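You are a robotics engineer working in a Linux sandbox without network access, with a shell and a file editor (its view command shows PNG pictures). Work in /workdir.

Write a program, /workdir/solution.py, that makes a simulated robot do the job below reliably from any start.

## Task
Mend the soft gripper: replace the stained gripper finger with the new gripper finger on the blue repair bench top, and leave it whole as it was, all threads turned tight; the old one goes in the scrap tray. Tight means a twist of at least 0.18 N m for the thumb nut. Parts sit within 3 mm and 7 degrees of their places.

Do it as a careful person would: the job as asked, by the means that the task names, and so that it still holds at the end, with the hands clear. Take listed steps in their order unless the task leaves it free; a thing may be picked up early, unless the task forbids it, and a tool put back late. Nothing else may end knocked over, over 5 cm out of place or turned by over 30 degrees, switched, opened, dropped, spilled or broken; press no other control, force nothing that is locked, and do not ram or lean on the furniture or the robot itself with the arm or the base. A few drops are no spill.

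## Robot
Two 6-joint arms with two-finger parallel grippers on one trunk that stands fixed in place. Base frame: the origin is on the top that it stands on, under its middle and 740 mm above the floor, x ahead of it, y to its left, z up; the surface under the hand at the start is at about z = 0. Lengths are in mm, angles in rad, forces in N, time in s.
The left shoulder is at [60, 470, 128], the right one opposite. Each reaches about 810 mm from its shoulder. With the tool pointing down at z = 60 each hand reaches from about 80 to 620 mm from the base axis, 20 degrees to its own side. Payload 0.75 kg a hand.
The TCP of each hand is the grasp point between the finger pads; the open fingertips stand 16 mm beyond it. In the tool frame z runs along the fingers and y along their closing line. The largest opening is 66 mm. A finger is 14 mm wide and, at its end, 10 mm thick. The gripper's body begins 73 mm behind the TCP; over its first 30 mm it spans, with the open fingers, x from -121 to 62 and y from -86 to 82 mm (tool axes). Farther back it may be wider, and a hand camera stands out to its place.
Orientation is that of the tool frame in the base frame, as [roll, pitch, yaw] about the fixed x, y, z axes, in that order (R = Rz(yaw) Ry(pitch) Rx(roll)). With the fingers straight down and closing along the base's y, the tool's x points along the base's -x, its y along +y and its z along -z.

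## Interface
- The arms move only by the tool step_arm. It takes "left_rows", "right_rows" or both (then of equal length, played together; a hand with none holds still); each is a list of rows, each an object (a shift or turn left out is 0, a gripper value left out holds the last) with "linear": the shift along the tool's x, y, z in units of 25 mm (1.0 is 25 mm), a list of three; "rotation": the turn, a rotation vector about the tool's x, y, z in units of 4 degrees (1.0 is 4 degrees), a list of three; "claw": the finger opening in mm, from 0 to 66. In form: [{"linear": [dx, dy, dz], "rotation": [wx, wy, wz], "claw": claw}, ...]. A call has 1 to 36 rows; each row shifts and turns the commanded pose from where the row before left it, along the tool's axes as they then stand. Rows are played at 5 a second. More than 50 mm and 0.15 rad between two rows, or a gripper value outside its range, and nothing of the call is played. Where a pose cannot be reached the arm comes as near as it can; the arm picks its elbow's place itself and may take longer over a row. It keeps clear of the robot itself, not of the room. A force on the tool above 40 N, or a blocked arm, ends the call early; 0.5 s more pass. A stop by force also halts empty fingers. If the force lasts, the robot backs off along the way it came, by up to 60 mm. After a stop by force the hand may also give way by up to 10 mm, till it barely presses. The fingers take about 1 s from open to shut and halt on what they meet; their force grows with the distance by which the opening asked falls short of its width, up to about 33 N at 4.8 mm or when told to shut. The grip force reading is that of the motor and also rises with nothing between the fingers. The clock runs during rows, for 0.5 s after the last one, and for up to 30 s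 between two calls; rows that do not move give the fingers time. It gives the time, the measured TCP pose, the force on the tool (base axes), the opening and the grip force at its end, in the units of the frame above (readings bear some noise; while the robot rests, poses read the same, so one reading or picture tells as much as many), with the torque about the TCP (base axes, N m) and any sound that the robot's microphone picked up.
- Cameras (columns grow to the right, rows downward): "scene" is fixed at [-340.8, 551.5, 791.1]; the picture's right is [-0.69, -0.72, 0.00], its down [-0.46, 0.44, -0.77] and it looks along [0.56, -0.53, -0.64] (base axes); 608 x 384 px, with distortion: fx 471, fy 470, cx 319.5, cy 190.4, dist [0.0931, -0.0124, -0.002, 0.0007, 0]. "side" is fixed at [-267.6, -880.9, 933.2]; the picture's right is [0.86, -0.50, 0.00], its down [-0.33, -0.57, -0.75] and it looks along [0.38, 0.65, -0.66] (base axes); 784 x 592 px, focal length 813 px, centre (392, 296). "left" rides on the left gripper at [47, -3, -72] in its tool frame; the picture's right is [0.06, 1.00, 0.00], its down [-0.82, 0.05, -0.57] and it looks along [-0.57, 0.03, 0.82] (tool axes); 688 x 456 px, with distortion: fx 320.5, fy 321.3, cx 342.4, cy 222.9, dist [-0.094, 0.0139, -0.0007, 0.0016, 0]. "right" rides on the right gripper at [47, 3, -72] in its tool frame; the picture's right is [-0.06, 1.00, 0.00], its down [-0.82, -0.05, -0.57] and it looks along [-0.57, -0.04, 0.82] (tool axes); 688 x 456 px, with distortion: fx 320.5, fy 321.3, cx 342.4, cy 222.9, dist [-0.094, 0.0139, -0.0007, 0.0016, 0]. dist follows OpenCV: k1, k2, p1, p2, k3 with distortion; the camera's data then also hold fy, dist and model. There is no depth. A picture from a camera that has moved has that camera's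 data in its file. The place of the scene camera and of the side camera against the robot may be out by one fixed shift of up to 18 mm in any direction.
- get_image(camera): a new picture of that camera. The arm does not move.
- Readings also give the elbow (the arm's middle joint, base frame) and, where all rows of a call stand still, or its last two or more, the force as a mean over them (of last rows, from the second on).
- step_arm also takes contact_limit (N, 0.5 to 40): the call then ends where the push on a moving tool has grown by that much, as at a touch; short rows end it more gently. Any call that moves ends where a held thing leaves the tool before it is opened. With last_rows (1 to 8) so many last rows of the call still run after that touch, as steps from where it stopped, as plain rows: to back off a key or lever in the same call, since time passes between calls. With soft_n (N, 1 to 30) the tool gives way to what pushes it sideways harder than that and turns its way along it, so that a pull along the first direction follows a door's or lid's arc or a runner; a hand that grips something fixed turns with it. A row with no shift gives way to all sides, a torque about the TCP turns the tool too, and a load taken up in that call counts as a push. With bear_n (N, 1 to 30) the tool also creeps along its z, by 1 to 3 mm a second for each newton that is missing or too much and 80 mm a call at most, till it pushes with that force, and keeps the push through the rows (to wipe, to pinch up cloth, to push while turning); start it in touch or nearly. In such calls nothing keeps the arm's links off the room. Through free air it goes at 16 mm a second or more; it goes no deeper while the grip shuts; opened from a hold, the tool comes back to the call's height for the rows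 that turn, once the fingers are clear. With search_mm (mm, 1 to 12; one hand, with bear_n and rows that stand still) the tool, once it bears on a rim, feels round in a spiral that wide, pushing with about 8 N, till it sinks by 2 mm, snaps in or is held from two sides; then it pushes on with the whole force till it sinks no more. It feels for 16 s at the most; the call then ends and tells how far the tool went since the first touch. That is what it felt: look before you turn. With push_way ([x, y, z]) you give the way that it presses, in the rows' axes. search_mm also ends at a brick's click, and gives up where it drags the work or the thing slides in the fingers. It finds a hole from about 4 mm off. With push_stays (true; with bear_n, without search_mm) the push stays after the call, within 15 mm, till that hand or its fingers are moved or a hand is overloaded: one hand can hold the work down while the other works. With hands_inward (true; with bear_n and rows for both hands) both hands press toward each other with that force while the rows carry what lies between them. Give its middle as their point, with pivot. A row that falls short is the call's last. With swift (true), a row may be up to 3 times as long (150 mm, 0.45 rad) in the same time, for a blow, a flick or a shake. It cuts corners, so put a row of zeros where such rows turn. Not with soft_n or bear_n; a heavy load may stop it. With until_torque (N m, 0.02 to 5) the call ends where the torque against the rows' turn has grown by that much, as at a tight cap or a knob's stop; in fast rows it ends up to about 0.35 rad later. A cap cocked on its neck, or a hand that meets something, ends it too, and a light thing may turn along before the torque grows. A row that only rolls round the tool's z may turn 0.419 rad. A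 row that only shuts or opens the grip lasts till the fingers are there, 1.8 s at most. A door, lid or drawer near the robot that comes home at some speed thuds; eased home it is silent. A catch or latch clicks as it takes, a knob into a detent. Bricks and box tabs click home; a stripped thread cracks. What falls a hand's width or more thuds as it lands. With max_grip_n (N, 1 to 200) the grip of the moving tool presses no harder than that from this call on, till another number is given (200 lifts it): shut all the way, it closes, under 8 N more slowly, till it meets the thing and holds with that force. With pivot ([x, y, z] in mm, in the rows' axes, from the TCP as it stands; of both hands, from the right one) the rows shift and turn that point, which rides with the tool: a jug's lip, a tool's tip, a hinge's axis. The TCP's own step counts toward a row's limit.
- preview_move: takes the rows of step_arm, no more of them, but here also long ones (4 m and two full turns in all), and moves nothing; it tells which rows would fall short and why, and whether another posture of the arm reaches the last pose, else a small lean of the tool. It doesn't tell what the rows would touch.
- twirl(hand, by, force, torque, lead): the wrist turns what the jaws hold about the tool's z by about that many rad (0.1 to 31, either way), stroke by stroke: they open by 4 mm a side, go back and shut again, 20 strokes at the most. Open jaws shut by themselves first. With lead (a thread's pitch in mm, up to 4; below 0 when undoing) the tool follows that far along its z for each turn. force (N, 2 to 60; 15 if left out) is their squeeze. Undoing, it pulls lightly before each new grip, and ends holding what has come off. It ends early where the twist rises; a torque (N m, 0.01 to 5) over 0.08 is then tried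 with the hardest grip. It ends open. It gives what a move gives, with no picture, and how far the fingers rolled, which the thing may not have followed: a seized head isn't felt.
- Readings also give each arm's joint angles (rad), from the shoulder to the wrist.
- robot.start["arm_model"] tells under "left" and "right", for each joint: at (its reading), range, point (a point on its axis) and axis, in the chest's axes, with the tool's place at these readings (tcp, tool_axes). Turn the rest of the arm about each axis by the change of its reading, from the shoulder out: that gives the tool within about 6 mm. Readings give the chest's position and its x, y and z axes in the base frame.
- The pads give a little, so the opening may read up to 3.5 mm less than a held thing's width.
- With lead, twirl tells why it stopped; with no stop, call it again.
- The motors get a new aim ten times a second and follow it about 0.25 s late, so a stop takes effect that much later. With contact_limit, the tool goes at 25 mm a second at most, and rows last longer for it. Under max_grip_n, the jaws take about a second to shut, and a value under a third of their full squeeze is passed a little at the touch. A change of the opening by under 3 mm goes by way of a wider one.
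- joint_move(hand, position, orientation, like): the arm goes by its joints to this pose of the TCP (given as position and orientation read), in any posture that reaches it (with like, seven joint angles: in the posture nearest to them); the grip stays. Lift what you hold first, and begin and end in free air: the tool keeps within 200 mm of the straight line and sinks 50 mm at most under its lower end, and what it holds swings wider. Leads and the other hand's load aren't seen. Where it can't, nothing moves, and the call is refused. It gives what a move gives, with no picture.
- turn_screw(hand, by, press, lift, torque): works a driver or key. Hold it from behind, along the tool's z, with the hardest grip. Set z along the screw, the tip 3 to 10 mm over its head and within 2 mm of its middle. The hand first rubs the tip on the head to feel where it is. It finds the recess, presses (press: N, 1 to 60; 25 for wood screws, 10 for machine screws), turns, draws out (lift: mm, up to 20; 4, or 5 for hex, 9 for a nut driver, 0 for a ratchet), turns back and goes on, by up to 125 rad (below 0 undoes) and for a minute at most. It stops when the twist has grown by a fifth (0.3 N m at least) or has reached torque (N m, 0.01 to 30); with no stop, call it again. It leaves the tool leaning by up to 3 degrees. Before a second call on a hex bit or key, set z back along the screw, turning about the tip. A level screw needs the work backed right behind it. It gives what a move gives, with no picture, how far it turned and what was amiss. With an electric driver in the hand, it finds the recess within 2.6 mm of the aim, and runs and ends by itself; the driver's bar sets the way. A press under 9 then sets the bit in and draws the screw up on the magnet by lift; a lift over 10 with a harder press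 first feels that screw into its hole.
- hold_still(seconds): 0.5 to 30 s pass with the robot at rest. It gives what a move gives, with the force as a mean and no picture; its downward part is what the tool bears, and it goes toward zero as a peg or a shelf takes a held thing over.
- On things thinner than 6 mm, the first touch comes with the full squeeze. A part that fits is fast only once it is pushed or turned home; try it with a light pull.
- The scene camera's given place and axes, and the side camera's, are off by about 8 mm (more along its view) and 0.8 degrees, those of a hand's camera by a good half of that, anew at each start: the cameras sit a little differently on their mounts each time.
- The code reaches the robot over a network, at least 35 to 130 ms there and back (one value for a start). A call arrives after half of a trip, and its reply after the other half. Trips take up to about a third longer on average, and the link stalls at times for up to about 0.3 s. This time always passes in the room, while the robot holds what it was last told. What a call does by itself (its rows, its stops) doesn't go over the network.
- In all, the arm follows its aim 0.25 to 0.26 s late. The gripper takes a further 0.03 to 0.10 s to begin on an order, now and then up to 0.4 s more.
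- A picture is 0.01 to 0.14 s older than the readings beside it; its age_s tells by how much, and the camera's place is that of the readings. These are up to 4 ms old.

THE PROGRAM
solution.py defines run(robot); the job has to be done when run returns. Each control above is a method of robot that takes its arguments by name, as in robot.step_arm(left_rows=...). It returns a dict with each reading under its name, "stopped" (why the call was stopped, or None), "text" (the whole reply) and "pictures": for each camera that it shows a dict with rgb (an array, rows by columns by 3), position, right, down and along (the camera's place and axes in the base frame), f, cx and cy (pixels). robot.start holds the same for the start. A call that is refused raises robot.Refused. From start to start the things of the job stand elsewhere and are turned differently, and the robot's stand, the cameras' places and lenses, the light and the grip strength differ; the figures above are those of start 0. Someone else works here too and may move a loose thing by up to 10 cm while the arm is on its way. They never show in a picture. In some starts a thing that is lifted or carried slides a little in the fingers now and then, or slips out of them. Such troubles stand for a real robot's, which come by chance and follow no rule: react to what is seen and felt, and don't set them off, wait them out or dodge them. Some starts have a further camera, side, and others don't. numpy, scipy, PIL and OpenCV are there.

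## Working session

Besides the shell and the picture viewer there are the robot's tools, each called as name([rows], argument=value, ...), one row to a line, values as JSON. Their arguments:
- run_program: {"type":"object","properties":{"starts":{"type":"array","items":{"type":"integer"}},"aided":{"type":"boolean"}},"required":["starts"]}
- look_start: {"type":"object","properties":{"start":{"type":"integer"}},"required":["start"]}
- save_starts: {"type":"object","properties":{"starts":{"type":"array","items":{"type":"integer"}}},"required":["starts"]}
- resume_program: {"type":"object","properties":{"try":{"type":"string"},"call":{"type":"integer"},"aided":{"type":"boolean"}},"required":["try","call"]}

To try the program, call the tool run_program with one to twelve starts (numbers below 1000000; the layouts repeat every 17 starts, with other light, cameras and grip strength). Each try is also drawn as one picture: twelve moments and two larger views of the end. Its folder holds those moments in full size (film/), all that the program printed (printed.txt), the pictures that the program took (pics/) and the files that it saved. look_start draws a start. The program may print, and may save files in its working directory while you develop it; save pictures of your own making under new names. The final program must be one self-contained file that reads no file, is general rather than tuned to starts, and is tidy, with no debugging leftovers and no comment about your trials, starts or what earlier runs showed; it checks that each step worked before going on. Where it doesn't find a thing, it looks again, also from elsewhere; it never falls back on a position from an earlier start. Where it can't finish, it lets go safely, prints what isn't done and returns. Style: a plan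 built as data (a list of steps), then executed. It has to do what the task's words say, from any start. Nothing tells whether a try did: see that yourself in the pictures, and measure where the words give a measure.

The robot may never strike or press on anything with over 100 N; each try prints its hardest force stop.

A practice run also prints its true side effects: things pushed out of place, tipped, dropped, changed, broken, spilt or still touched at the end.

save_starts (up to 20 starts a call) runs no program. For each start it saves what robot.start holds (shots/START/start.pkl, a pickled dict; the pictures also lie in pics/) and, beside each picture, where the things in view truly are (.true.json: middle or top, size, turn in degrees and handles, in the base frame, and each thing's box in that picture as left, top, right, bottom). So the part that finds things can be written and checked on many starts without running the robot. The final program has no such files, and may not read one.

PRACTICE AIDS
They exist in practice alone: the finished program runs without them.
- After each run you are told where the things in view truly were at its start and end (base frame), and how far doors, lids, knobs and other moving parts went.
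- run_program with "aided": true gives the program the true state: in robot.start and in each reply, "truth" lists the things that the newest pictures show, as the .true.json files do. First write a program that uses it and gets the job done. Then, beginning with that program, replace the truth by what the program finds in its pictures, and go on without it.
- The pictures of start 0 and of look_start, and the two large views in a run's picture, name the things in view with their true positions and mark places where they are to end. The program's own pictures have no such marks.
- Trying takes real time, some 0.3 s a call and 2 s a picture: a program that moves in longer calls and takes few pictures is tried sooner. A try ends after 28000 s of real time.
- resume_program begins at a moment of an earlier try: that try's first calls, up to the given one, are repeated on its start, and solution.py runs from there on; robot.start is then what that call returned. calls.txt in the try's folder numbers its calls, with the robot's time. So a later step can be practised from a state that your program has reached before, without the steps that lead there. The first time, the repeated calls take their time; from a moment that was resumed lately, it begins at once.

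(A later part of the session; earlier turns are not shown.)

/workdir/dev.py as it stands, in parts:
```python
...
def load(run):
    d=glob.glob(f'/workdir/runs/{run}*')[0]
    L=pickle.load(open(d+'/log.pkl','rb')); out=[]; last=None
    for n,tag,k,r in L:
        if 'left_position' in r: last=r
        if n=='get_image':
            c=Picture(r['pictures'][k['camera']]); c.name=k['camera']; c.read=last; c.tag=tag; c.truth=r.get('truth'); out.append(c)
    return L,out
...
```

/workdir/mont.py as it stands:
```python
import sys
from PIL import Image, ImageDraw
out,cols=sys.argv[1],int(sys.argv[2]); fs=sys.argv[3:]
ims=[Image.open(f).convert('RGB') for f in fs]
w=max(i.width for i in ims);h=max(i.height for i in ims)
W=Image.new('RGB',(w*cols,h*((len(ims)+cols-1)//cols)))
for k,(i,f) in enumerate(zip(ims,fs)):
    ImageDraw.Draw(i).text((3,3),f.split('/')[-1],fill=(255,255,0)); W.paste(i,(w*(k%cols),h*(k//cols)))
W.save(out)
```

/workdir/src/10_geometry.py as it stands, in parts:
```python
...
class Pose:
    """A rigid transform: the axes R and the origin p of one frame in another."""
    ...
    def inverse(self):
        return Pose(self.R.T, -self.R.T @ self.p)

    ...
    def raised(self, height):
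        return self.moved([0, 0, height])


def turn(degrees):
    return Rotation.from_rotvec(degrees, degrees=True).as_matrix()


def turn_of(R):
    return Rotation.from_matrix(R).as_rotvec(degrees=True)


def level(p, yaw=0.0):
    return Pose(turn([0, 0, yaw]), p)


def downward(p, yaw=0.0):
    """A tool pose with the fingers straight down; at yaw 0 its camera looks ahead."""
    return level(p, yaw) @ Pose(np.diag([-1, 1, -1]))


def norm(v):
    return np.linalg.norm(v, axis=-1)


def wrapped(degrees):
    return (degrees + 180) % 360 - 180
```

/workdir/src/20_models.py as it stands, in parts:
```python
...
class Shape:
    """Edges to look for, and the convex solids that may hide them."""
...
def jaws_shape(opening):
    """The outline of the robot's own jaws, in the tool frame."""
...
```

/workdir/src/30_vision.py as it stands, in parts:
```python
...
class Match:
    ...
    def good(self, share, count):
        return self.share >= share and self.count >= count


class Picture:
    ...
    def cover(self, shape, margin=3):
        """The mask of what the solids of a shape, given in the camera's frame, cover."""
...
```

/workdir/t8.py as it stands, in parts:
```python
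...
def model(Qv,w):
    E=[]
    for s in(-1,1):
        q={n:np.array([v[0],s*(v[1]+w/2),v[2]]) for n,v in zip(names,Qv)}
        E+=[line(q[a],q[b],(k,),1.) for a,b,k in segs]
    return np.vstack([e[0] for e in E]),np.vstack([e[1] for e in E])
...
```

```bash
cd /workdir; cat > src/40_hand.py <<'E'

# ------------------------------------------------------------------------------------------------ hands

class Trouble(Exception):
    """A step did not work out."""


class Hand:
    """One arm with its jaws and its camera. Poses are true ones: the readings, less the error seen in pictures."""
    OPEN = 66.0
    PLAY = np.array([3.0, 12.0, 10.0, 3.0, 4.0, 3.0]) / 1000  # half the dead band of each joint, in rad

    def __init__(self, robot, side):
        self.robot, self.side = robot, side
        self.model = robot.start["arm_model"][side]
        self.chest = Pose(np.array(robot.start["chest axes"]).T, robot.start["chest position"])
        self.shoulder = self.chest(self.model["point"][0])
        self.reply = robot.start
        self.command = self.reading
        self.rest_lag = np.zeros(6)
        self.error = Pose()
        self.nominal_mount = self.reading.inverse @ Picture(robot.start["pictures"][side]).pose
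        self.mount = self.nominal_mount

    @property
    def reading(self):
        return Pose(Rotation.from_euler("xyz", self.reply[self.side + "_orientation"]).as_matrix(),
                    self.reply[self.side + "_position"])

    @property
    def pose(self):
        return Pose(self.error.R @ self.reading.R, self.reading.p + self.error.p)

    @property
    def camera(self):
        return self.pose @ self.mount

    @property
    def opening(self):
        return self.reply[self.side + "_width"]

    @property
    def force(self):
        return np.array(self.reply[self.side + "_force"])

    @property
    def joints(self):
        return np.array(self.reply[self.side + "_joint angles"])

    def correct(self, true_pose):
        self.error = Pose(true_pose.R @ self.reading.R.T, true_pose.p - self.reading.p)

    def jacobian(self):
        link, axes, points = self.chest, [], []
        for angle, at, point, axis in zip(self.joints, self.model["at"], self.model["point"], self.model["axis"]):
            if any(axis):
                axes.append(link.R @ axis)
                points.append(link(point))
                R = turn(np.array(axis) * np.degrees(angle - at))
                link = link @ Pose(R, point - R @ point)
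        return np.vstack([np.cross(axes, self.reading.p - np.array(points)).T, np.transpose(axes)])

    def joint_steps(self, pose):
        """The small joint turns that lead from the reading to this pose."""
        gap = np.r_[pose.p - self.reading.p, np.radians(turn_of(pose.R @ self.reading.R.T))]
        return np.linalg.solve(self.jacobian(), gap)

    def as_read(self, pose):
        return Pose(self.error.R.T @ pose.R, pose.p - self.error.p)

    def led(self, pose, lag):
        """The command that lies ahead of a pose by this lag in the joints."""
        gap = self.jacobian() @ lag
        return Pose(turn(np.degrees(gap[3:])) @ pose.R, pose.p + gap[:3])

    def bearing(self, point):
        return np.degrees(np.arctan2(*(point - self.shoulder)[1::-1]))

    def twist(self, pose):
        """How far the wrist is rolled at this pose."""
        return wrapped(pose.yaw - 180 - self.bearing(pose.p))

    def rows_to(self, goal, stride):
        """Rows that ease the command over to a goal, rolling the way that the wrist allows."""
        start = self.command
        roll = self.twist(goal) - self.twist(start) + self.bearing(goal.p) - self.bearing(start.p)
        lean = turn_of(turn([0, 0, -roll]) @ goal.R @ start.R.T)
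        count = max(norm(goal.p - start.p) / stride, (abs(roll) + norm(lean)) / 7.5)
        count = int(np.ceil(count * 1.5)) if count > 1 else 1
        rows, before = [], start
        for t in np.arange(1, count + 1) / count:
            t = t * t * (3 - 2 * t)
            pose = Pose(turn([0, 0, roll * t]) @ turn(lean * t) @ start.R, start.p + t * (goal.p - start.p))
            step = before.inverse @ pose
            rows.append({"linear": (step.p / 25).tolist(), "rotation": (turn_of(step.R) / 4).tolist()})
            before = pose
        return rows

    def play(self, rows, **options):
        """Plays rows; tells whether they ran to their end."""
        for first in range(0, len(rows), 36):
            self.reply = self.robot.step_arm(**{self.side + "_rows": rows[first:first + 36]}, **options)
            if self.reply["stopped"]:
                self.forget_command()
                return False
        return True

    def forget_command(self):
        self.command, self.rest_lag = self.reading, np.zeros(6)

    def send(self, command, stride=40.0, rests=2, **options):
        rows = self.rows_to(command, stride) + [{}] * rests
        self.command = command
        return self.play(rows, **options)

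    def move(self, goal, stride=40.0):
        """A move through free air."""
        if not self.send(self.led(self.as_read(goal), self.rest_lag), stride):
            raise Trouble(f"the {self.side} arm was stopped: {self.reply['stopped']}")
        self.learn_lag(np.zeros(6))

    def learn_lag(self, moved):
        lag = self.joint_steps(self.command)
        self.rest_lag = np.clip(self.rest_lag, lag - self.PLAY, lag + self.PLAY)
        self.rest_lag += 0.7 * (abs(moved) > 0.003) * (lag - np.sign(moved) * self.PLAY - self.rest_lag)

    def lag_toward(self, goal):
        """The lag at which each joint just follows toward the goal."""
        steps = self.joint_steps(self.as_read(goal))
        return self.rest_lag + self.PLAY * np.clip(steps / 0.001, -1, 1)

    def nudge(self, goal, stride=8.0):
        """A short move that allows for the joints' friction."""
        before = self.reading
        lag = self.lag_toward(goal)
        rows = self.rows_to(self.led(before, lag), 40)
        self.command = self.led(before, lag)
        command = self.led(self.as_read(goal), lag)
        rows += self.rows_to(command, stride) + [{}] * 2
        self.command = command
        if not self.play(rows):
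            raise Trouble(f"the {self.side} arm was stopped: {self.reply['stopped']}")
        self.learn_lag(-self.joint_steps(before))

    def is_at(self, goal, sideways, upward=1.5, degrees=1.0):
        gap = goal.p - self.pose.p
        return norm(gap[:2]) <= sideways and abs(gap[2]) <= upward and norm(turn_of(goal.R @ self.pose.R.T)) <= degrees

    def go(self, goal, sideways=1.0, upward=1.5, stride=40.0):
        """Moves to the goal and corrects what the soft joints leave over."""
        if not self.is_at(goal, 25, 45, 10):
            self.move(goal, stride)
        for _ in range(4):
            if self.is_at(goal, sideways, upward):
                break
            self.nudge(goal)

    def set_jaws(self, opening, grip=200):
        self.play([{"claw": opening}, {}, {}], max_grip_n=grip)

    def look(self):
        return Picture(self.robot.get_image(camera=self.side)["pictures"][self.side])

    def jaws_mask(self, picture):
        return picture.cover(jaws_shape(self.opening).at(self.mount.inverse))

    def calibrate(self, picture):
        """Finds how the camera sits on the hand, from the open jaws in its picture."""
        guess = self.nominal_mount.inverse
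        match = picture.fit(Shape([jaws_shape(self.OPEN).edges]), guess, Pose(guess.R), [0.35] * 3 + [4] * 3)
        if match.good(0.65, 100):
            self.mount = match.pose.inverse
        return match.good(0.65, 100)

E
cat > devlog.py <<'E'

import pickle as _pk
np.set_printoptions(precision=2, suppress=True, linewidth=200)
class _Log:
    def __init__(s,r): s._r=r; s.start=r.start; s.Refused=r.Refused; s.L=[('start','',{},r.start)]; s.tag=''; s.n=0
    def __getattr__(s,name):
        def f(**k):
            r=getattr(s._r,name)(**k); s.L.append((name,s.tag,k,r)); s.n+=1; return r
        return f
    def save(s): _pk.dump(s.L,open('log.pkl','wb'))
def show(h,tag='',goal=None):
    r=h.reply; s=h.side
    print(h.robot.n,tag,s[0],r['time_s'],'p',h.pose.p,'' if goal is None else f'gap {goal.p-h.pose.p} {turn_of(goal.R@h.pose.R.T)}','F',r[s+'_force'],'T',r[s+'_torque'],'w',r[s+'_width'],r[s+'_grip_force'],r['stopped'] or '')
def extra(r):
    print('   ',[l for l in r['text'].split('\n') if not l.startswith(('left_','right_','chest','time_s','left joints','right joints'))])
def truth(r,*names):
    for t in r.get('truth') or []:
        if any(n in t['name'] for n in names) and not (t['centre'][1]>30 and t['centre'][1]<95 and t['centre'][2]>35): print('    true',t['name'],t['centre'],t['yaw'],t['tilt'])
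E
cat > xp.sh <<'E'
#!/bin/bash
cd /workdir; cat src/[1-4]*.py devlog.py "$@" > solution.py
E
chmod +x xp.sh
cat > xc.py <<'E'
FIX=level([182,0,0])
def fixture(n):
    sh=BASE_SHAPE+FINGER_SHAPE.at(Pose(np.diag([1,-1,1]),[0,38,30]))+COLLAR_SHAPE.at(level([0,38,50]))+NUT_SHAPE.at(level([0,38,64]))
    for k,(s,z) in enumerate(((FINGER_SHAPE,30),(COLLAR_SHAPE,50),(NUT_SHAPE,64))):
        if k<n: sh+=s.at(level([0,-38,z]))
    return sh
def sight(h,n,wide=False,held=None):
    c=h.look(); cam=h.camera; mask=h.jaws_mask(c)
    if held is not None: mask|=c.cover(held.at(h.mount.inverse))
    m=c.fit(fixture(n),cam.inverse@FIX,cam.inverse@level(h.pose.p),[3,3,2,9,9,9] if wide else [.7,.7,.7,2,2,2],mask)
    if m.share>.5: h.correct(FIX@m.pose.inverse@h.mount.inverse)
    print('  sight',round(m.share,2),m.count,turn_of(h.error.R),h.error.p); return c
def run(robot):
    robot=_Log(robot)
    try: main(robot)
    finally: robot.save()
E
cat > e4.py <<'E'
def main(robot):
    L,R=Hand(robot,'left'),Hand(robot,'right')
    for h in(L,R): print(h.calibrate(Picture(robot.start['pictures'][h.side])))
    L.move(downward([230,250,220],0))
    R.move(downward([182,-38,170],75)); sight(R,3,True)
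    for p in ([182,-38,110],[184,-38,110],[184,-36,110],[182,-37,110],[182,-38,110]):
        g=downward(p,75); R.nudge(g); show(R,'nudge',g)
        R.nudge(g); show(R,'nudge2',g)
    sight(R,3); R.go(g,.5); show(R,'go',g); R.set_jaws(44)
    g=downward([182,-38,83],75); R.nudge(g); show(R,'down',g); sight(R,3); R.go(g,.5,1); show(R,'down',g)
    R.set_jaws(0,15); show(R,'shut',g); sight(R,3);  show(R,'shut',g)
    for i in range(3):
        R.reply=robot.twirl(hand='right',by=-31,lead=-1,force=20,torque=1.0); show(R,'twirl',g); extra(R.reply); 
        c=sight(R,2); truth(robot.L[-1][3],'nut'); show(R,'',g)
        if R.opening<28: break
E
./xp.sh xc.py e4.py
```

```text
(no output)
```

run_program(starts=[0], aided=true)

```text
start 0: the program ran to its end; ended at 270 s after 27 calls; force stops 0; side effects: none; picture: runs/005_start0/film.png
truly, at the start (base frame, mm): gripper finger middle [139.0, 37.0, 40.0], turned 90.0 degrees; gripper finger middle [216.0, 254.0, 10.0], turned 141.0 degrees; clamp collar middle [182.0, 38.0, 57.0], turned -90.0 degrees; clamp collar middle [182.0, -38.0, 57.0], turned -90.0 degrees; thumb nut middle [182.0, 38.0, 72.0], turned -90.0 degrees; thumb nut middle [182.0, -38.0, 72.0], turned -90.0 degrees; stained gripper finger middle [138.0, -37.0, 40.0], turned -90.0 degrees; grip scrap top [120.0, -280.0, 4.0], turned -90.0 degrees; scrap tray middle [120.0, -280.0, 15.0], turned -90.0 degrees; leaflet middle [486.0, 320.0, 133.0], turned -84.0 degrees
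truly, at the end (base frame, mm): gripper finger middle [139.0, 37.0, 40.0], turned 90.0 degrees; gripper finger middle [216.0, 254.0, 10.0], turned 141.0 degrees; clamp collar middle [182.0, 38.0, 57.0], turned -90.0 degrees; clamp collar middle [182.0, -38.0, 57.0], turned -90.0 degrees; thumb nut middle [182.0, 38.0, 72.0], turned -90.0 degrees; thumb nut middle [182.0, -38.0, 78.0], turned 58.0 degrees; stained gripper finger middle [138.0, -37.0, 40.0], turned -90.0 degrees; grip scrap top [120.0, -280.0, 4.0], turned -90.0 degrees; scrap tray middle [120.0, -280.0, 15.0], turned -90.0 degrees; leaflet middle [486.0, 320.0, 133.0], turned -84.0 degrees
5 -0.2 ] F [1.6, 5.1, -0.1] T [0.06, 0.04, 0.0] w 66.2 0.0 
12 nudge r 25.1 p [181.86 -37.   109.61] gap [ 0.14 -1.    0.39] [-0.06 -0.04  0.16] F [0.9, 5.3, -0.1] T [-0.1, 0.04, -0.04] w 66.2 0.0 
13 nudge2 r 26.6 p [182.56 -38.5  109.91] gap [-0.56  0.5   0.09] [ 0.13  0.28 -0.19] F [1.3, 4.6, 0.3] T [0.08, 0.01, -0.02] w 66.2 0.2 
  sight 0.74 560 [ 1.65  1.61 -0.4 ] [-5.05  3.13  0.38]
16 go r 30.9 p [181.85 -37.87 110.28] gap [ 0.15 -0.13 -0.28] [-0.12 -0.08  0.07] F [0.4, -0.5, 0.0] T [-0.08, 0.06, 0.02] w 66.2 0.1 
18 down r 34.8 p [181.85 -37.97  83.48] gap [ 0.15 -0.03 -0.48] [ 0.14 -0.04  0.17] F [-0.5, 1.0, 2.0] T [-0.09, 0.02, -0.01] w 44.0 0.0 
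  sight 0.71 518 [ 1.62  1.57 -0.5 ] [-4.7   3.28  0.26]
19 down r 34.8 p [182.2  -37.82  83.36] gap [-0.2  -0.18 -0.36] [ 0.17 -0.    0.27] F [-0.5, 1.0, 2.0] T [-0.09, 0.02, -0.01] w 44.0 0.0 
20 shut r 38.4 p [182.4  -37.92  81.96] gap [-0.4  -0.08  1.04] [ 0.15 -0.05  0.1 ] F [-0.3, 0.1, 3.7] T [0.12, 0.15, -0.01] w 24.6 12.6 
  sight 0.73 403 [ 1.68  1.63 -0.52] [-4.7   3.26  0.27]
21 shut r 38.4 p [182.4  -37.94  81.97] gap [-0.4  -0.06  1.03] [ 0.08 -0.11  0.11] F [-0.3, 0.1, 3.7] T [0.12, 0.15, -0.01] w 24.6 12.6 
22 twirl r 113.8 p [182.2  -38.04  85.87] gap [-0.2   0.04 -2.87] [   0.38   -1.53 -152.02] F [-0.1, -2.1, -0.6] T [0.04, 0.03, 0.0] w 58.7 0.1 
    ['fingers rolled: -15.184', 'strokes: 6']
  sight 0.69 329 [ 1.72  1.5  -0.68] [-4.89  3.06  0.04]
    true thumb nut [182.0, -38.0, 74.0] 62.0 0
23  r 113.8 p [182.01 -38.24  85.64] gap [-0.01  0.24 -2.64] [   0.54   -1.45 -151.85] F [-0.1, -2.1, -0.6] T [0.04, 0.03, 0.0] w 58.7 0.1 
24 twirl r 192.2 p [182.31 -37.94  86.74] gap [-0.31 -0.06 -3.74] [   0.44   -1.66 -149.16] F [-0.3, 0.6, -0.4] T [0.0, -0.01, 0.01] w 38.6 0.0 
    ['fingers rolled: -15.708', 'strokes: 6']
  sight 0.69 320 [ 1.82  1.39 -0.61] [-5.08  2.79  0.07]
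    true thumb nut [182.0, -38.0, 77.0] -120.0 0
25  r 192.2 p [182.12 -38.21  86.77] gap [-0.12  0.21 -3.77] [   0.55   -1.49 -149.23] F [-0.3, 0.6, -0.4] T [0.0, -0.01, 0.01] w 38.6 0.0 
26 twirl r 269.3 p [181.82 -39.11  90.77] gap [ 0.18  1.11 -7.77] [   0.5    -1.83 -147.86] F [0.3, -0.7, -0.9] T [0.07, 0.01, 0.01] w 38.6 0.1 
    ['fingers rolled: -15.708', 'strokes: 6']
  sight 0.7 324 [ 1.77  1.42 -0.62] [-5.03  2.98  0.18]
    true thumb nut [182.0, -38.0, 78.0] 58.0 0
27  r 269.3 p [181.87 -38.92  90.88] gap [ 0.13  0.92 -7.88] [   0.49   -1.9  -147.85] F [0.3, -0.7, -0.9] T [0.07, 0.01, 0.01] w 38.6 0.1
```

```bash
cd /workdir; head -14 runs/005_start0/printed.txt | cut -c1-130; python3 mont.py v/a.png 2 $(ls runs/005_start0/pics/*_right.png | tail -4 | sed -n '1p;4p'); ls -la --time-style=full-iso runs/005_start0 | cut -c30-
```

```text
True
True
  sight 0.79 630 [ 1.71  1.53 -0.15] [-5.44  2.9   0.41]
4 nudge r 13.5 p [182.86 -37.6  102.21] gap [-0.86 -0.4   7.79] [ 0.53  0.06 -0.49] F [0.4, 0.6, 1.6] T [-0.06, 0.04, -0.02] w 66.
5 nudge2 r 15.0 p [182.76 -37.5  108.81] gap [-0.76 -0.5   1.19] [ 0.35 -0.03  0.03] F [-0.9, 0.4, -3.0] T [0.06, -0.01, 0.0] w 66
6 nudge r 16.4 p [183.26 -38.   109.51] gap [0.74 0.   0.49] [ 0.35 -0.02 -0.09] F [2.9, 5.7, -0.6] T [-0.05, -0.04, 0.01] w 66.2 
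7 nudge2 r 17.9 p [184.36 -39.   109.91] gap [-0.36  1.    0.09] [-0.23 -0.17 -0.07] F [1.7, 6.3, 0.0] T [-0.14, 0.01, -0.03] w 66
8 nudge r 19.3 p [183.86 -35.4  111.71] gap [ 0.14 -0.6  -1.71] [-0.28  0.08 -0.06] F [-1.2, -4.1, -0.7] T [0.08, 0.0, -0.01] w 66
9 nudge2 r 20.8 p [183.26 -38.1  108.51] gap [0.74 2.1  1.49] [ 0.24 -0.    0.15] F [0.2, 0.5, 2.2] T [-0.09, -0.01, -0.01] w 66.2
10 nudge r 22.2 p [182.06 -35.2  110.91] gap [-0.06 -1.8  -0.91] [-0.28  0.08 -0.06] F [0.1, -0.1, -1.3] T [0.08, -0.06, -0.05] w 
11 nudge2 r 23.7 p [181.76 -37.6  109.41] gap [0.24 0.6  0.59] [ 0.22 -0.05 -0.2 ] F [1.6, 5.1, -0.1] T [0.06, 0.04, 0.0] w 66.2 0
12 nudge r 25.1 p [181.86 -37.   109.61] gap [ 0.14 -1.    0.39] [-0.06 -0.04  0.16] F [0.9, 5.3, -0.1] T [-0.1, 0.04, -0.04] w 66
13 nudge2 r 26.6 p [182.56 -38.5  109.91] gap [-0.56  0.5   0.09] [ 0.13  0.28 -0.19] F [1.3, 4.6, 0.3] T [0.08, 0.01, -0.02] w 66
  sight 0.74 560 [ 1.65  1.61 -0.4 ] [-5.05  3.13  0.38]

4096 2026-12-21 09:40:48.083524371 +0000 .
4096 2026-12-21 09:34:26.131508942 +0000 ..
 505 1970-01-01 00:00:00.000000000 +0000 calls.txt
4096 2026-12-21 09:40:48.051524369 +0000 film
6691 1970-01-01 00:00:00.000000000 +0000 film.png
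7367 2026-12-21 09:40:19.455523214 +0000 log.pkl
4096 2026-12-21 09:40:18.589885604 +0000 pics
3603 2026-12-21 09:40:19.443523214 +0000 printed.txt
5684 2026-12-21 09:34:26.144977797 +0000 solution.py
```

View /workdir/v/a.png

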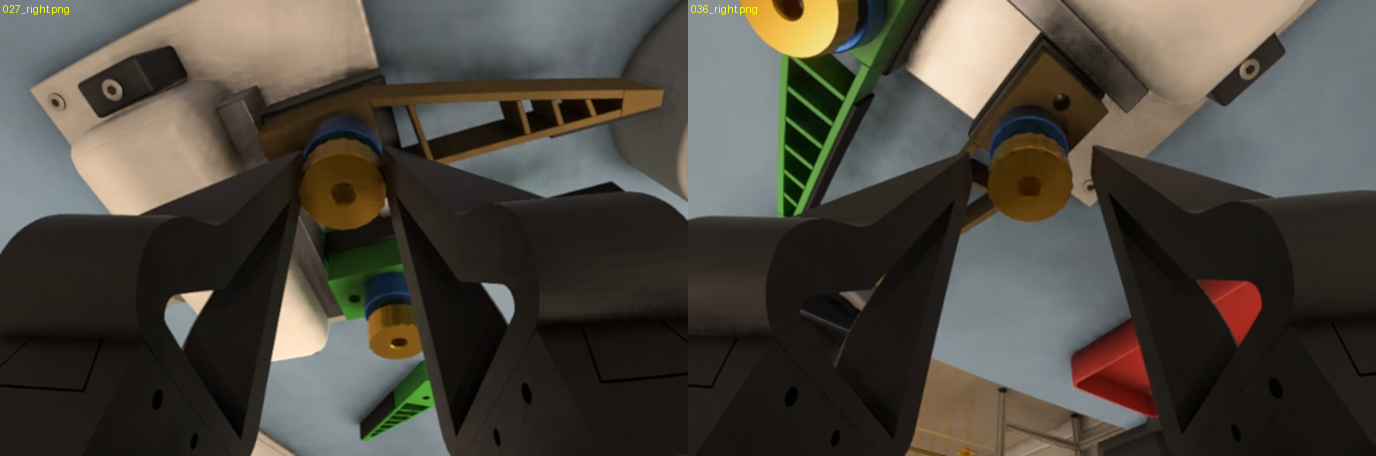

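```bash
cd /workdir; cat > lagan.py <<'E'
from dev import *
import sys
def rpy(o): return Rotation.from_euler('xyz',o).as_matrix()
L=pickle.load(open(glob.glob(f'runs/{sys.argv[1]}*')[0]+'/log.pkl','rb')); st=L[0][3]
class Rb: start=st
H={h:Hand(Rb,h) for h in('left','right')}; prev={}
for i,(n,tag,k,r) in enumerate(L):
    if n!='step_arm': continue
    h=H['left' if 'left_rows' in k else 'right']
    for row in k[h.side+'_rows']: h.command=h.command@Pose(turn(np.array(row.get('rotation',[0,0,0]))*4),np.array(row.get('linear',[0,0,0]))*25)
    b=h.reading; h.reply=r
    print(i,h.side[0],len(k[h.side+'_rows']),'dq',np.round(-h.joint_steps(b)*1000).astype(int).clip(-99,99),'lag',(h.joint_steps(h.command)*1000).round(0),h.reading.p)
E
python3 lagan.py 005
cat > e5.py <<'E'
def main(robot):
    R=Hand.__new__(Hand)
    st=_pk.load(open('/workdir/runs/005_start0/log.pkl','rb'))[0][3]
    print(robot.start.keys())
E
./xp.sh xc.py e5.py; cat runs/005_start0/calls.txt | tail -3
```

```text
1 l 12 dq [-99 -99  99   6 -27 -99] lag [ 2. -0. -1. -3.  0.  2.] [229.9 250.2 219.5]
2 r 18 dq [ 99  99 -99 -15  99 -99] lag [-2. -6.  4. 13. -9. -8.] [183.5 -39.2 168.6]
4 r 15 dq [  0  76  99 -27 -99  -3] lag [-0.  1. -0. 10.  3. -2.] [188.3 -40.5 101.8]
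5 r 4 dq [ -1  -7 -11   2  16   7] lag [  1. -26. -11.  16.   3.  -2.] [188.2 -40.4 108.4]
6 r 4 dq [-1 -2  0  0  1 -3] lag [ -5. -30.  11.  18.  -9.  -9.] [188.7 -40.9 109.1]
7 r 4 dq [ -5  -8  11   5 -12  -6] lag [ -2. -25.   3.  14.  -3.  -3.] [189.8 -41.9 109.5]
8 r 4 dq [  5   8 -19  -4   9   6] lag [  2.   1. -14.   9.   4.   2.] [189.3 -38.3 111.3]
9 r 4 dq [ 0  0 12 -1 -2  4] lag [-3.  4. -4. 14.  6. -4.] [188.7 -41.  108.1]
10 r 4 dq [ 4  0 -8  1 -1  0] lag [  1. -21. -16.  15.   4.  -5.] [187.5 -38.1 110.5]
11 r 4 dq [-1 -1  6  0  3 -3] lag [ -4. -22.   2.  13.   3.  -1.] [187.2 -40.5 109. ]
12 r 4 dq [ 0 -1  1  1 -5  5] lag [ -5. -25.   5.  12.  -3.  -4.] [187.3 -39.9 109.2]
13 r 4 dq [ 0 -3  4 -6  1 -4] lag [ -4. -24.   4.  15.   3.  -8.] [188.  -41.4 109.5]
15 r 4 dq [  0  -2   2   9  -2 -10] lag [  0. -24.   5.  14.  -4.   0.] [186.4 -41.  109.7]
16 r 4 dq [ 0 -1  1 -3 -2  9] lag [  1. -10.  -4.   8.  -1.   4.] [186.9 -41.  109.9]
17 r 3 dq [ 1  1 -2 -4  1 11] lag [  0. -11.  -3.  11.  -2.  -6.] [187.4 -40.9 110. ]
18 r 9 dq [  0  32  45   1 -72  -5] lag [-2. -1.  7. 14. -9. -6.] [186.9 -41.1  83.1]
20 r 3 dq [-1  1  3  1 -4 -4] lag [-2. -2.  5. 13. -4. -2.] [187.1 -41.2  81.7]
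25 192.3 s get_image
26 269.3 s twirl
27 269.5 s get_image
```

```bash
cd /workdir
python3 - <<'E'
s=open('/workdir/src/40_hand.py').read()
s=s.replace('''        rows = self.rows_to(self.led(before, lag), 40)
''','''        rows = self.rows_to(self.led(before, lag), 2.0)
''')
s=s.replace("[3.0, 12.0, 10.0, 3.0, 4.0, 3.0]","[2.5, 12.0, 9.0, 2.5, 3.5, 2.5]")
open('/workdir/src/40_hand.py','w').write(s)
E
cat >> xc.py <<'E'
def mark(robot,name,*hands,**kw):
    _pk.dump(([{k:(('P',v.R,v.p) if isinstance(v,Pose) else v) for k,v in vars(h).items() if k!='robot'} for h in hands],{k:(('P',v.R,v.p) if isinstance(v,Pose) else v) for k,v in kw.items()},robot.n),open(name+'.pkl','wb')); print('MARK',name,robot.n)
def unmark(robot,path):
    hs,kw,n=_pk.load(open('/workdir/runs/'+path+'.pkl','rb')); out=[]; robot.n=n
    f=lambda v: Pose(v[1],v[2]) if isinstance(v,tuple) and isinstance(v[0],str) else v
    for d in hs:
        h=Hand.__new__(Hand); h.__dict__.update({k:f(v) for k,v in d.items()}); h.robot=robot; out.append(h)
    return out+[{k:f(v) for k,v in kw.items()}]
def roll(h,deg,rise=0,per=20,**o):
    n=int(np.ceil(abs(deg)/per)); h.command=h.command@Pose(turn([0,0,deg]),[0,0,-rise])
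    return h.play([{'rotation':[0,0,deg/n/4],'linear':[0,0,-rise/n/25]}]*n+[{}],**o)
def tr(h,*names):
    truth(h.robot.L[-1][3],*names)
E
cat > e5.py <<'E'
def main(robot):
    L,R=Hand(robot,'left'),Hand(robot,'right')
    for h in(L,R): print(h.calibrate(Picture(robot.start['pictures'][h.side])))
    L.move(downward([230,250,220],0))
    R.move(downward([182,-38,170],-20)); sight(R,3,True)
    y0=R.bearing(np.array([182,-38,0]))-160
    g=downward([182,-38,110],y0); R.move(g)
    for p in ([182,-38,110],[184,-38,110],[184,-36,110],[182,-37,110],[182,-38,110]):
        g=downward(p,y0); R.nudge(g); show(R,'nudge',g)
        R.nudge(g); show(R,'nudge2',g)
    sight(R,3); R.go(g,.5); show(R,'go',g); R.set_jaws(36)
    z=82
    for i in range(10):
        g=downward([182,-38,z],y0); R.go(g,.8,1.5); show(R,'at',g)
        R.set_jaws(0); show(R,'shut',g); roll(R,-320,.89); z+=.89; show(R,'rolled',g)
        if i>=4:
            c0=R.command; z0=R.pose.p[2]
            R.nudge(R.pose.raised(5)); show(R,'pull',g); sight(R,2); tr(R,'nut')
            if R.pose.p[2]>z0+3.5: break
            R.send(c0,3)
        R.set_jaws(36); roll(R,320,0,23)
    g=R.pose.raised(25); R.nudge(g); show(R,'up',g); sight(R,2); tr(R,'nut')
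    mark(robot,'off',L,R)
E
./xp.sh xc.py e5.py
```

```text
(no output)
```

run_program(starts=[0], aided=true)

```text
start 0: the program ran to its end; ended at 187 s after 73 calls; force stops 0; side effects: grip nut1 is still touched; picture: runs/006_start0/film.png
truly, at the start (base frame, mm): gripper finger middle [139.0, 37.0, 40.0], turned 90.0 degrees; gripper finger middle [216.0, 254.0, 10.0], turned 141.0 degrees; clamp collar middle [182.0, 38.0, 57.0], turned -90.0 degrees; clamp collar middle [182.0, -38.0, 57.0], turned -90.0 degrees; thumb nut middle [182.0, 38.0, 72.0], turned -90.0 degrees; thumb nut middle [182.0, -38.0, 72.0], turned -90.0 degrees; stained gripper finger middle [138.0, -37.0, 40.0], turned -90.0 degrees; grip scrap top [120.0, -280.0, 4.0], turned -90.0 degrees; scrap tray middle [120.0, -280.0, 15.0], turned -90.0 degrees; leaflet middle [486.0, 320.0, 133.0], turned -84.0 degrees
truly, at the end (base frame, mm): gripper finger middle [139.0, 37.0, 40.0], turned 90.0 degrees; gripper finger middle [216.0, 254.0, 10.0], turned 141.0 degrees; clamp collar middle [182.0, 38.0, 57.0], turned -90.0 degrees; clamp collar middle [182.0, -38.0, 57.0], turned -90.0 degrees; thumb nut middle [182.0, 38.0, 72.0], turned -90.0 degrees; thumb nut middle [181.0, -36.0, 109.0], turned -17.0 degrees; stained gripper finger middle [138.0, -37.0, 40.0], turned -90.0 degrees; grip scrap top [120.0, -280.0, 4.0], turned -90.0 degrees; scrap tray middle [120.0, -280.0, 15.0], turned -90.0 degrees; leaflet middle [486.0, 320.0, 133.0], turned -84.0 degrees
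r 104.8 p [181.83 -38.21  84.06] gap [0.17 0.21 0.61] [ 0.04 -0.06 -0.2 ] F [1.9, 5.7, 0.3] T [-0.06, -0.01, 0.01] w 24.9 33.1 
42 rolled r 108.8 p [181.73 -38.11  84.86] gap [ 0.27  0.11 -0.19] [-0.21  0.04 39.97] F [1.9, 6.6, -2.6] T [-0.11, -0.15, -0.02] w 24.9 33.0 
46 at r 119.5 p [182.03 -38.31  84.86] gap [-0.03  0.31  0.7 ] [ 0.11 -0.18 -0.03] F [0.1, 1.7, 1.4] T [0.04, 0.02, -0.01] w 35.5 0.1 
47 shut r 120.9 p [181.73 -39.01  84.16] gap [0.27 1.01 1.4 ] [ 0.21 -0.05 -0.03] F [0.4, 2.0, 6.7] T [-0.04, 0.04, 0.0] w 24.4 32.9 
48 rolled r 125.0 p [181.13 -38.61  84.66] gap [0.87 0.61 0.9 ] [ 0.26  0.14 40.36] F [-0.3, -0.7, 1.9] T [0.11, -0.22, -0.02] w 24.3 32.6 
49 pull r 128.6 p [181.03 -38.71  85.06] gap [0.97 0.71 0.5 ] [ 0.53  0.18 40.58] F [1.1, 3.7, -21.2] T [0.14, -0.03, -0.04] w 24.3 33.3 
  sight 0.7 269 [ 1.84  1.39 -0.62] [-4.92  2.99  0.16]
    true thumb nut [182.0, -38.0, 76.0] 68.0 0
57 at r 150.3 p [183.78 -36.61  87.86] gap [-1.78 -1.39 -1.41] [-0.07  0.16  0.08] F [-1.9, -4.1, -1.2] T [0.07, 0.01, 0.01] w 36.3 0.1 
58 shut r 151.7 p [182.08 -35.51  87.66] gap [-0.08 -2.49 -1.21] [-0.08  0.28 -0.21] F [-2.1, -3.8, 3.0] T [-0.06, 0.11, -0.02] w 24.9 32.9 
59 rolled r 155.8 p [183.48 -36.51  87.86] gap [-1.48 -1.49 -1.41] [-0.21  0.13 40.2 ] F [-0.8, -0.8, 1.6] T [-0.17, -0.06, -0.06] w 24.9 32.8 
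60 pull r 158.6 p [183.58 -36.51  87.86] gap [-1.58 -1.49 -1.41] [-0.22  0.07 40.2 ] F [1.5, 3.4, -17.7] T [0.16, -0.13, 0.02] w 24.9 33.0 
  sight 0.71 282 [ 1.75  1.41 -0.66] [-4.96  3.13  0.23]
    true thumb nut [182.0, -38.0, 77.0] 25.0 0
67 at r 175.6 p [182.54 -38.47  86.23] gap [-0.54  0.47  1.11] [ 0.47 -0.24  0.34] F [-1.0, -4.9, -0.8] T [0.07, 0.01, 0.01] w 35.8 0.0 
68 shut r 177.0 p [182.24 -38.27  86.33] gap [-0.24  0.27  1.01] [ 0.47 -0.24  0.34] F [-2.2, -5.1, 0.4] T [0.1, 0.02, 0.0] w 24.7 32.8 
69 rolled r 181.1 p [182.14 -37.67  86.93] gap [-0.14 -0.33  0.41] [ 0.71  0.15 40.61] F [-0.6, -3.0, 0.3] T [-0.02, -0.04, 0.0] w 24.8 33.0 
70 pull r 183.9 p [181.54 -37.37  91.53] gap [ 0.46 -0.63 -4.19] [ 1.01  0.18 40.31] F [-0.2, -0.3, -3.2] T [0.1, -0.01, 0.0] w 24.8 33.0 
  sight 0.73 285 [ 1.83  1.56 -0.6 ] [-4.8   3.17 -0.05]
    true thumb nut [181.0, -37.0, 83.0] -17.0 1
72 up r 187.3 p [181.9  -35.83 117.25] gap [-0.2 -1.5 -1. ] [-0.18  0.13  0.07] F [1.0, 0.1, -2.7] T [0.09, -0.01, -0.01] w 24.8 33.3 
  sight 0.74 326 [ 1.79  1.41 -0.52] [-5.16  2.98  0.3 ]
    true thumb nut [181.0, -36.0, 109.0] -17.0 1
MARK off 73
```

```bash
cd /workdir; head -42 runs/006_start0/printed.txt | cut -c1-170
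```

```text
True
True
  sight 0.79 527 [ 1.78  1.28 -0.23] [-5.76  2.87  0.31]
5 nudge r 15.7 p [182.14 -39.33 103.51] gap [-0.14  1.33  6.49] [ 0.83 -0.08  0.19] F [-1.0, 0.6, 0.9] T [-0.13, 0.01, 0.0] w 66.2 0.1 
6 nudge2 r 19.1 p [181.44 -37.33 108.81] gap [ 0.56 -0.67  1.19] [ 0.21 -0.35 -0.02] F [0.3, 1.2, -1.1] T [-0.01, 0.0, 0.02] w 66.2 0.0 
7 nudge r 21.4 p [182.84 -37.93 109.41] gap [ 1.16 -0.07  0.59] [ 0.14 -0.07 -0.02] F [1.2, 3.8, -1.6] T [0.1, 0.0, -0.02] w 66.2 0.1 
8 nudge2 r 23.2 p [184.64 -38.63 110.01] gap [-0.64  0.63 -0.01] [-0.16  0.03  0.04] F [0.8, 3.6, -0.4] T [-0.11, 0.07, -0.01] w 66.2 0.1 
9 nudge r 25.7 p [185.14 -34.53 112.41] gap [-1.14 -1.47 -2.41] [-0.51  0.18 -0.07] F [-0.2, -4.8, -1.2] T [0.07, -0.03, -0.02] w 66.2 0.0 
10 nudge2 r 28.1 p [183.44 -37.03 108.91] gap [0.56 1.03 1.09] [ 0.42  0.01 -0.08] F [0.2, 0.9, 1.3] T [-0.03, 0.0, -0.02] w 66.2 0.0 
11 nudge r 31.0 p [180.64 -35.83 109.11] gap [ 1.36 -1.17  0.89] [ 0.13 -0.06 -0.08] F [1.6, 4.3, -0.5] T [0.01, 0.06, 0.01] w 66.2 0.0 
12 nudge2 r 32.6 p [181.84 -36.83 111.01] gap [ 0.16 -0.17 -1.01] [-0.16  0.09 -0.07] F [0.7, 4.8, -0.3] T [-0.07, 0.03, -0.06] w 66.2 0.0 
13 nudge r 34.1 p [183.44 -38.33 109.41] gap [-1.44  0.33  0.59] [-0.03 -0.03  0.21] F [1.1, 5.3, 0.6] T [-0.07, 0.05, -0.02] w 66.2 0.1 
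14 nudge2 r 36.3 p [181.94 -37.73 111.21] gap [ 0.06 -0.27 -1.21] [-0.1  -0.03 -0.02] F [-0.2, -0.3, -1.2] T [0.08, -0.03, 0.01] w 66.2 0.2 
  sight 0.81 311 [ 1.89  1.11 -0.51] [-5.37  3.39  1.06]
19 go r 49.2 p [181.23 -38.01 107.36] gap [0.77 0.01 2.64] [-0.14  0.03  0.09] F [-0.4, 0.9, 0.6] T [-0.03, 0.0, 0.03] w 66.2 0.1 
21 at r 53.4 p [182.13 -37.81  83.46] gap [-0.13 -0.19 -1.46] [-0.09  0.1  -0.02] F [-0.2, -0.3, 1.5] T [-0.05, 0.09, -0.04] w 36.2 0.0 
22 shut r 54.8 p [181.83 -38.11  82.96] gap [ 0.17  0.11 -0.96] [ 0.03  0.11 -0.08] F [0.1, -0.6, 4.2] T [0.0, 0.12, -0.01] w 24.7 33.0 
23 rolled r 58.9 p [181.83 -38.11  83.66] gap [ 0.17  0.11 -1.66] [-0.05  0.11 40.31] F [-0.4, -0.4, 2.3] T [0.19, 0.03, -0.04] w 24.7 32.7 
29 at r 75.4 p [182.53 -37.91  82.66] gap [-0.53 -0.09  0.23] [0.21 0.06 0.08] F [1.2, 4.8, 0.0] T [-0.1, 0.02, 0.05] w 36.2 0.0 
30 shut r 76.8 p [181.73 -38.01  82.16] gap [0.27 0.01 0.73] [-0.06 -0.2   0.32] F [2.4, 6.8, -0.4] T [-0.28, -0.1, 0.03] w 24.4 33.0 
31 rolled r 80.9 p [181.73 -38.01  82.96] gap [ 0.27  0.01 -0.07] [-0.23 -0.15 40.89] F [2.2, 6.4, -0.5] T [-0.32, -0.12, -0.04] w 24.4 32.8 
35 at r 90.1 p [181.73 -37.41  85.16] gap [ 0.27 -0.59 -1.38] [-0.2  -0.02 -0.19] F [-1.5, -4.8, -0.8] T [0.09, 0.01, 0.01] w 36.3 0.1 
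36 shut r 91.7 p [181.73 -37.31  85.26] gap [ 0.27 -0.69 -1.48] [-0.2  -0.02 -0.19] F [-1.8, -6.5, 0.7] T [0.19, -0.11, -0.04] w 24.7 33.5 
37 rolled r 95.8 p [182.03 -37.41  86.16] gap [-0.03 -0.59 -2.38] [ 0.08  0.2  39.79] F [-0.8, -3.3, 2.4] T [-0.13, -0.22, 0.0] w 24.7 32.8 
40 at r 103.3 p [182.33 -38.31  83.96] gap [-0.33  0.31  0.71] [ 0.02  0.07 -0.54] F [1.1, 5.5, 0.0] T [-0.1, -0.03, 0.0] w 36.0 0.0 
41 shut r 104.8 p [181.83 -38.21  84.06] gap [0.17 0.21 0.61] [ 0.04 -0.06 -0.2 ] F [1.9, 5.7, 0.3] T [-0.06, -0.01, 0.01] w 24.9 33.1 
42 rolled r 108.8 p [181.73 -38.11  84.86] gap [ 0.27  0.11 -0.19] [-0.21  0.04 39.97] F [1.9, 6.6, -2.6] T [-0.11, -0.15, -0.02] w 24.9 33.0 
46 at r 119.5 p [182.03 -38.31  84.86] gap [-0.03  0.31  0.7 ] [ 0.11 -0.18 -0.03] F [0.1, 1.7, 1.4] T [0.04, 0.02, -0.01] w 35.5 0.1 
47 shut r 120.9 p [181.73 -39.01  84.16] gap [0.27 1.01 1.4 ] [ 0.21 -0.05 -0.03] F [0.4, 2.0, 6.7] T [-0.04, 0.04, 0.0] w 24.4 32.9 
48 rolled r 125.0 p [181.13 -38.61  84.66] gap [0.87 0.61 0.9 ] [ 0.26  0.14 40.36] F [-0.3, -0.7, 1.9] T [0.11, -0.22, -0.02] w 24.3 32.6 
49 pull r 128.6 p [181.03 -38.71  85.06] gap [0.97 0.71 0.5 ] [ 0.53  0.18 40.58] F [1.1, 3.7, -21.2] T [0.14, -0.03, -0.04] w 24.3 33.3 
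  sight 0.7 269 [ 1.84  1.39 -0.62] [-4.92  2.99  0.16]
    true thumb nut [182.0, -38.0, 76.0] 68.0 0
57 at r 150.3 p [183.78 -36.61  87.86] gap [-1.78 -1.39 -1.41] [-0.07  0.16  0.08] F [-1.9, -4.1, -1.2] T [0.07, 0.01, 0.01] w 36.3 0.1 
58 shut r 151.7 p [182.08 -35.51  87.66] gap [-0.08 -2.49 -1.21] [-0.08  0.28 -0.21] F [-2.1, -3.8, 3.0] T [-0.06, 0.11, -0.02] w 24.9 32.9 
59 rolled r 155.8 p [183.48 -36.51  87.86] gap [-1.48 -1.49 -1.41] [-0.21  0.13 40.2 ] F [-0.8, -0.8, 1.6] T [-0.17, -0.06, -0.06] w 24.9 32.8 
60 pull r 158.6 p [183.58 -36.51  87.86] gap [-1.58 -1.49 -1.41] [-0.22  0.07 40.2 ] F [1.5, 3.4, -17.7] T [0.16, -0.13, 0.02] w 24.9 33.0 
  sight 0.71 282 [ 1.75  1.41 -0.66] [-4.96  3.13  0.23]
    true thumb nut [182.0, -38.0, 77.0] 25.0 0
67 at r 175.6 p [182.54 -38.47  86.23] gap [-0.54  0.47  1.11] [ 0.47 -0.24  0.34] F [-1.0, -4.9, -0.8] T [0.07, 0.01, 0.01] w 35.8 0.0 
68 shut r 177.0 p [182.24 -38.27  86.33] gap [-0.24  0.27  1.01] [ 0.47 -0.24  0.34] F [-2.2, -5.1, 0.4] T [0.1, 0.02, 0.0] w 24.7 32.8 
69 rolled r 181.1 p [182.14 -37.67  86.93] gap [-0.14 -0.33  0.41] [ 0.71  0.15 40.61] F [-0.6, -3.0, 0.3] T [-0.02, -0.04, 0.0] w 24.8 33.0 
```

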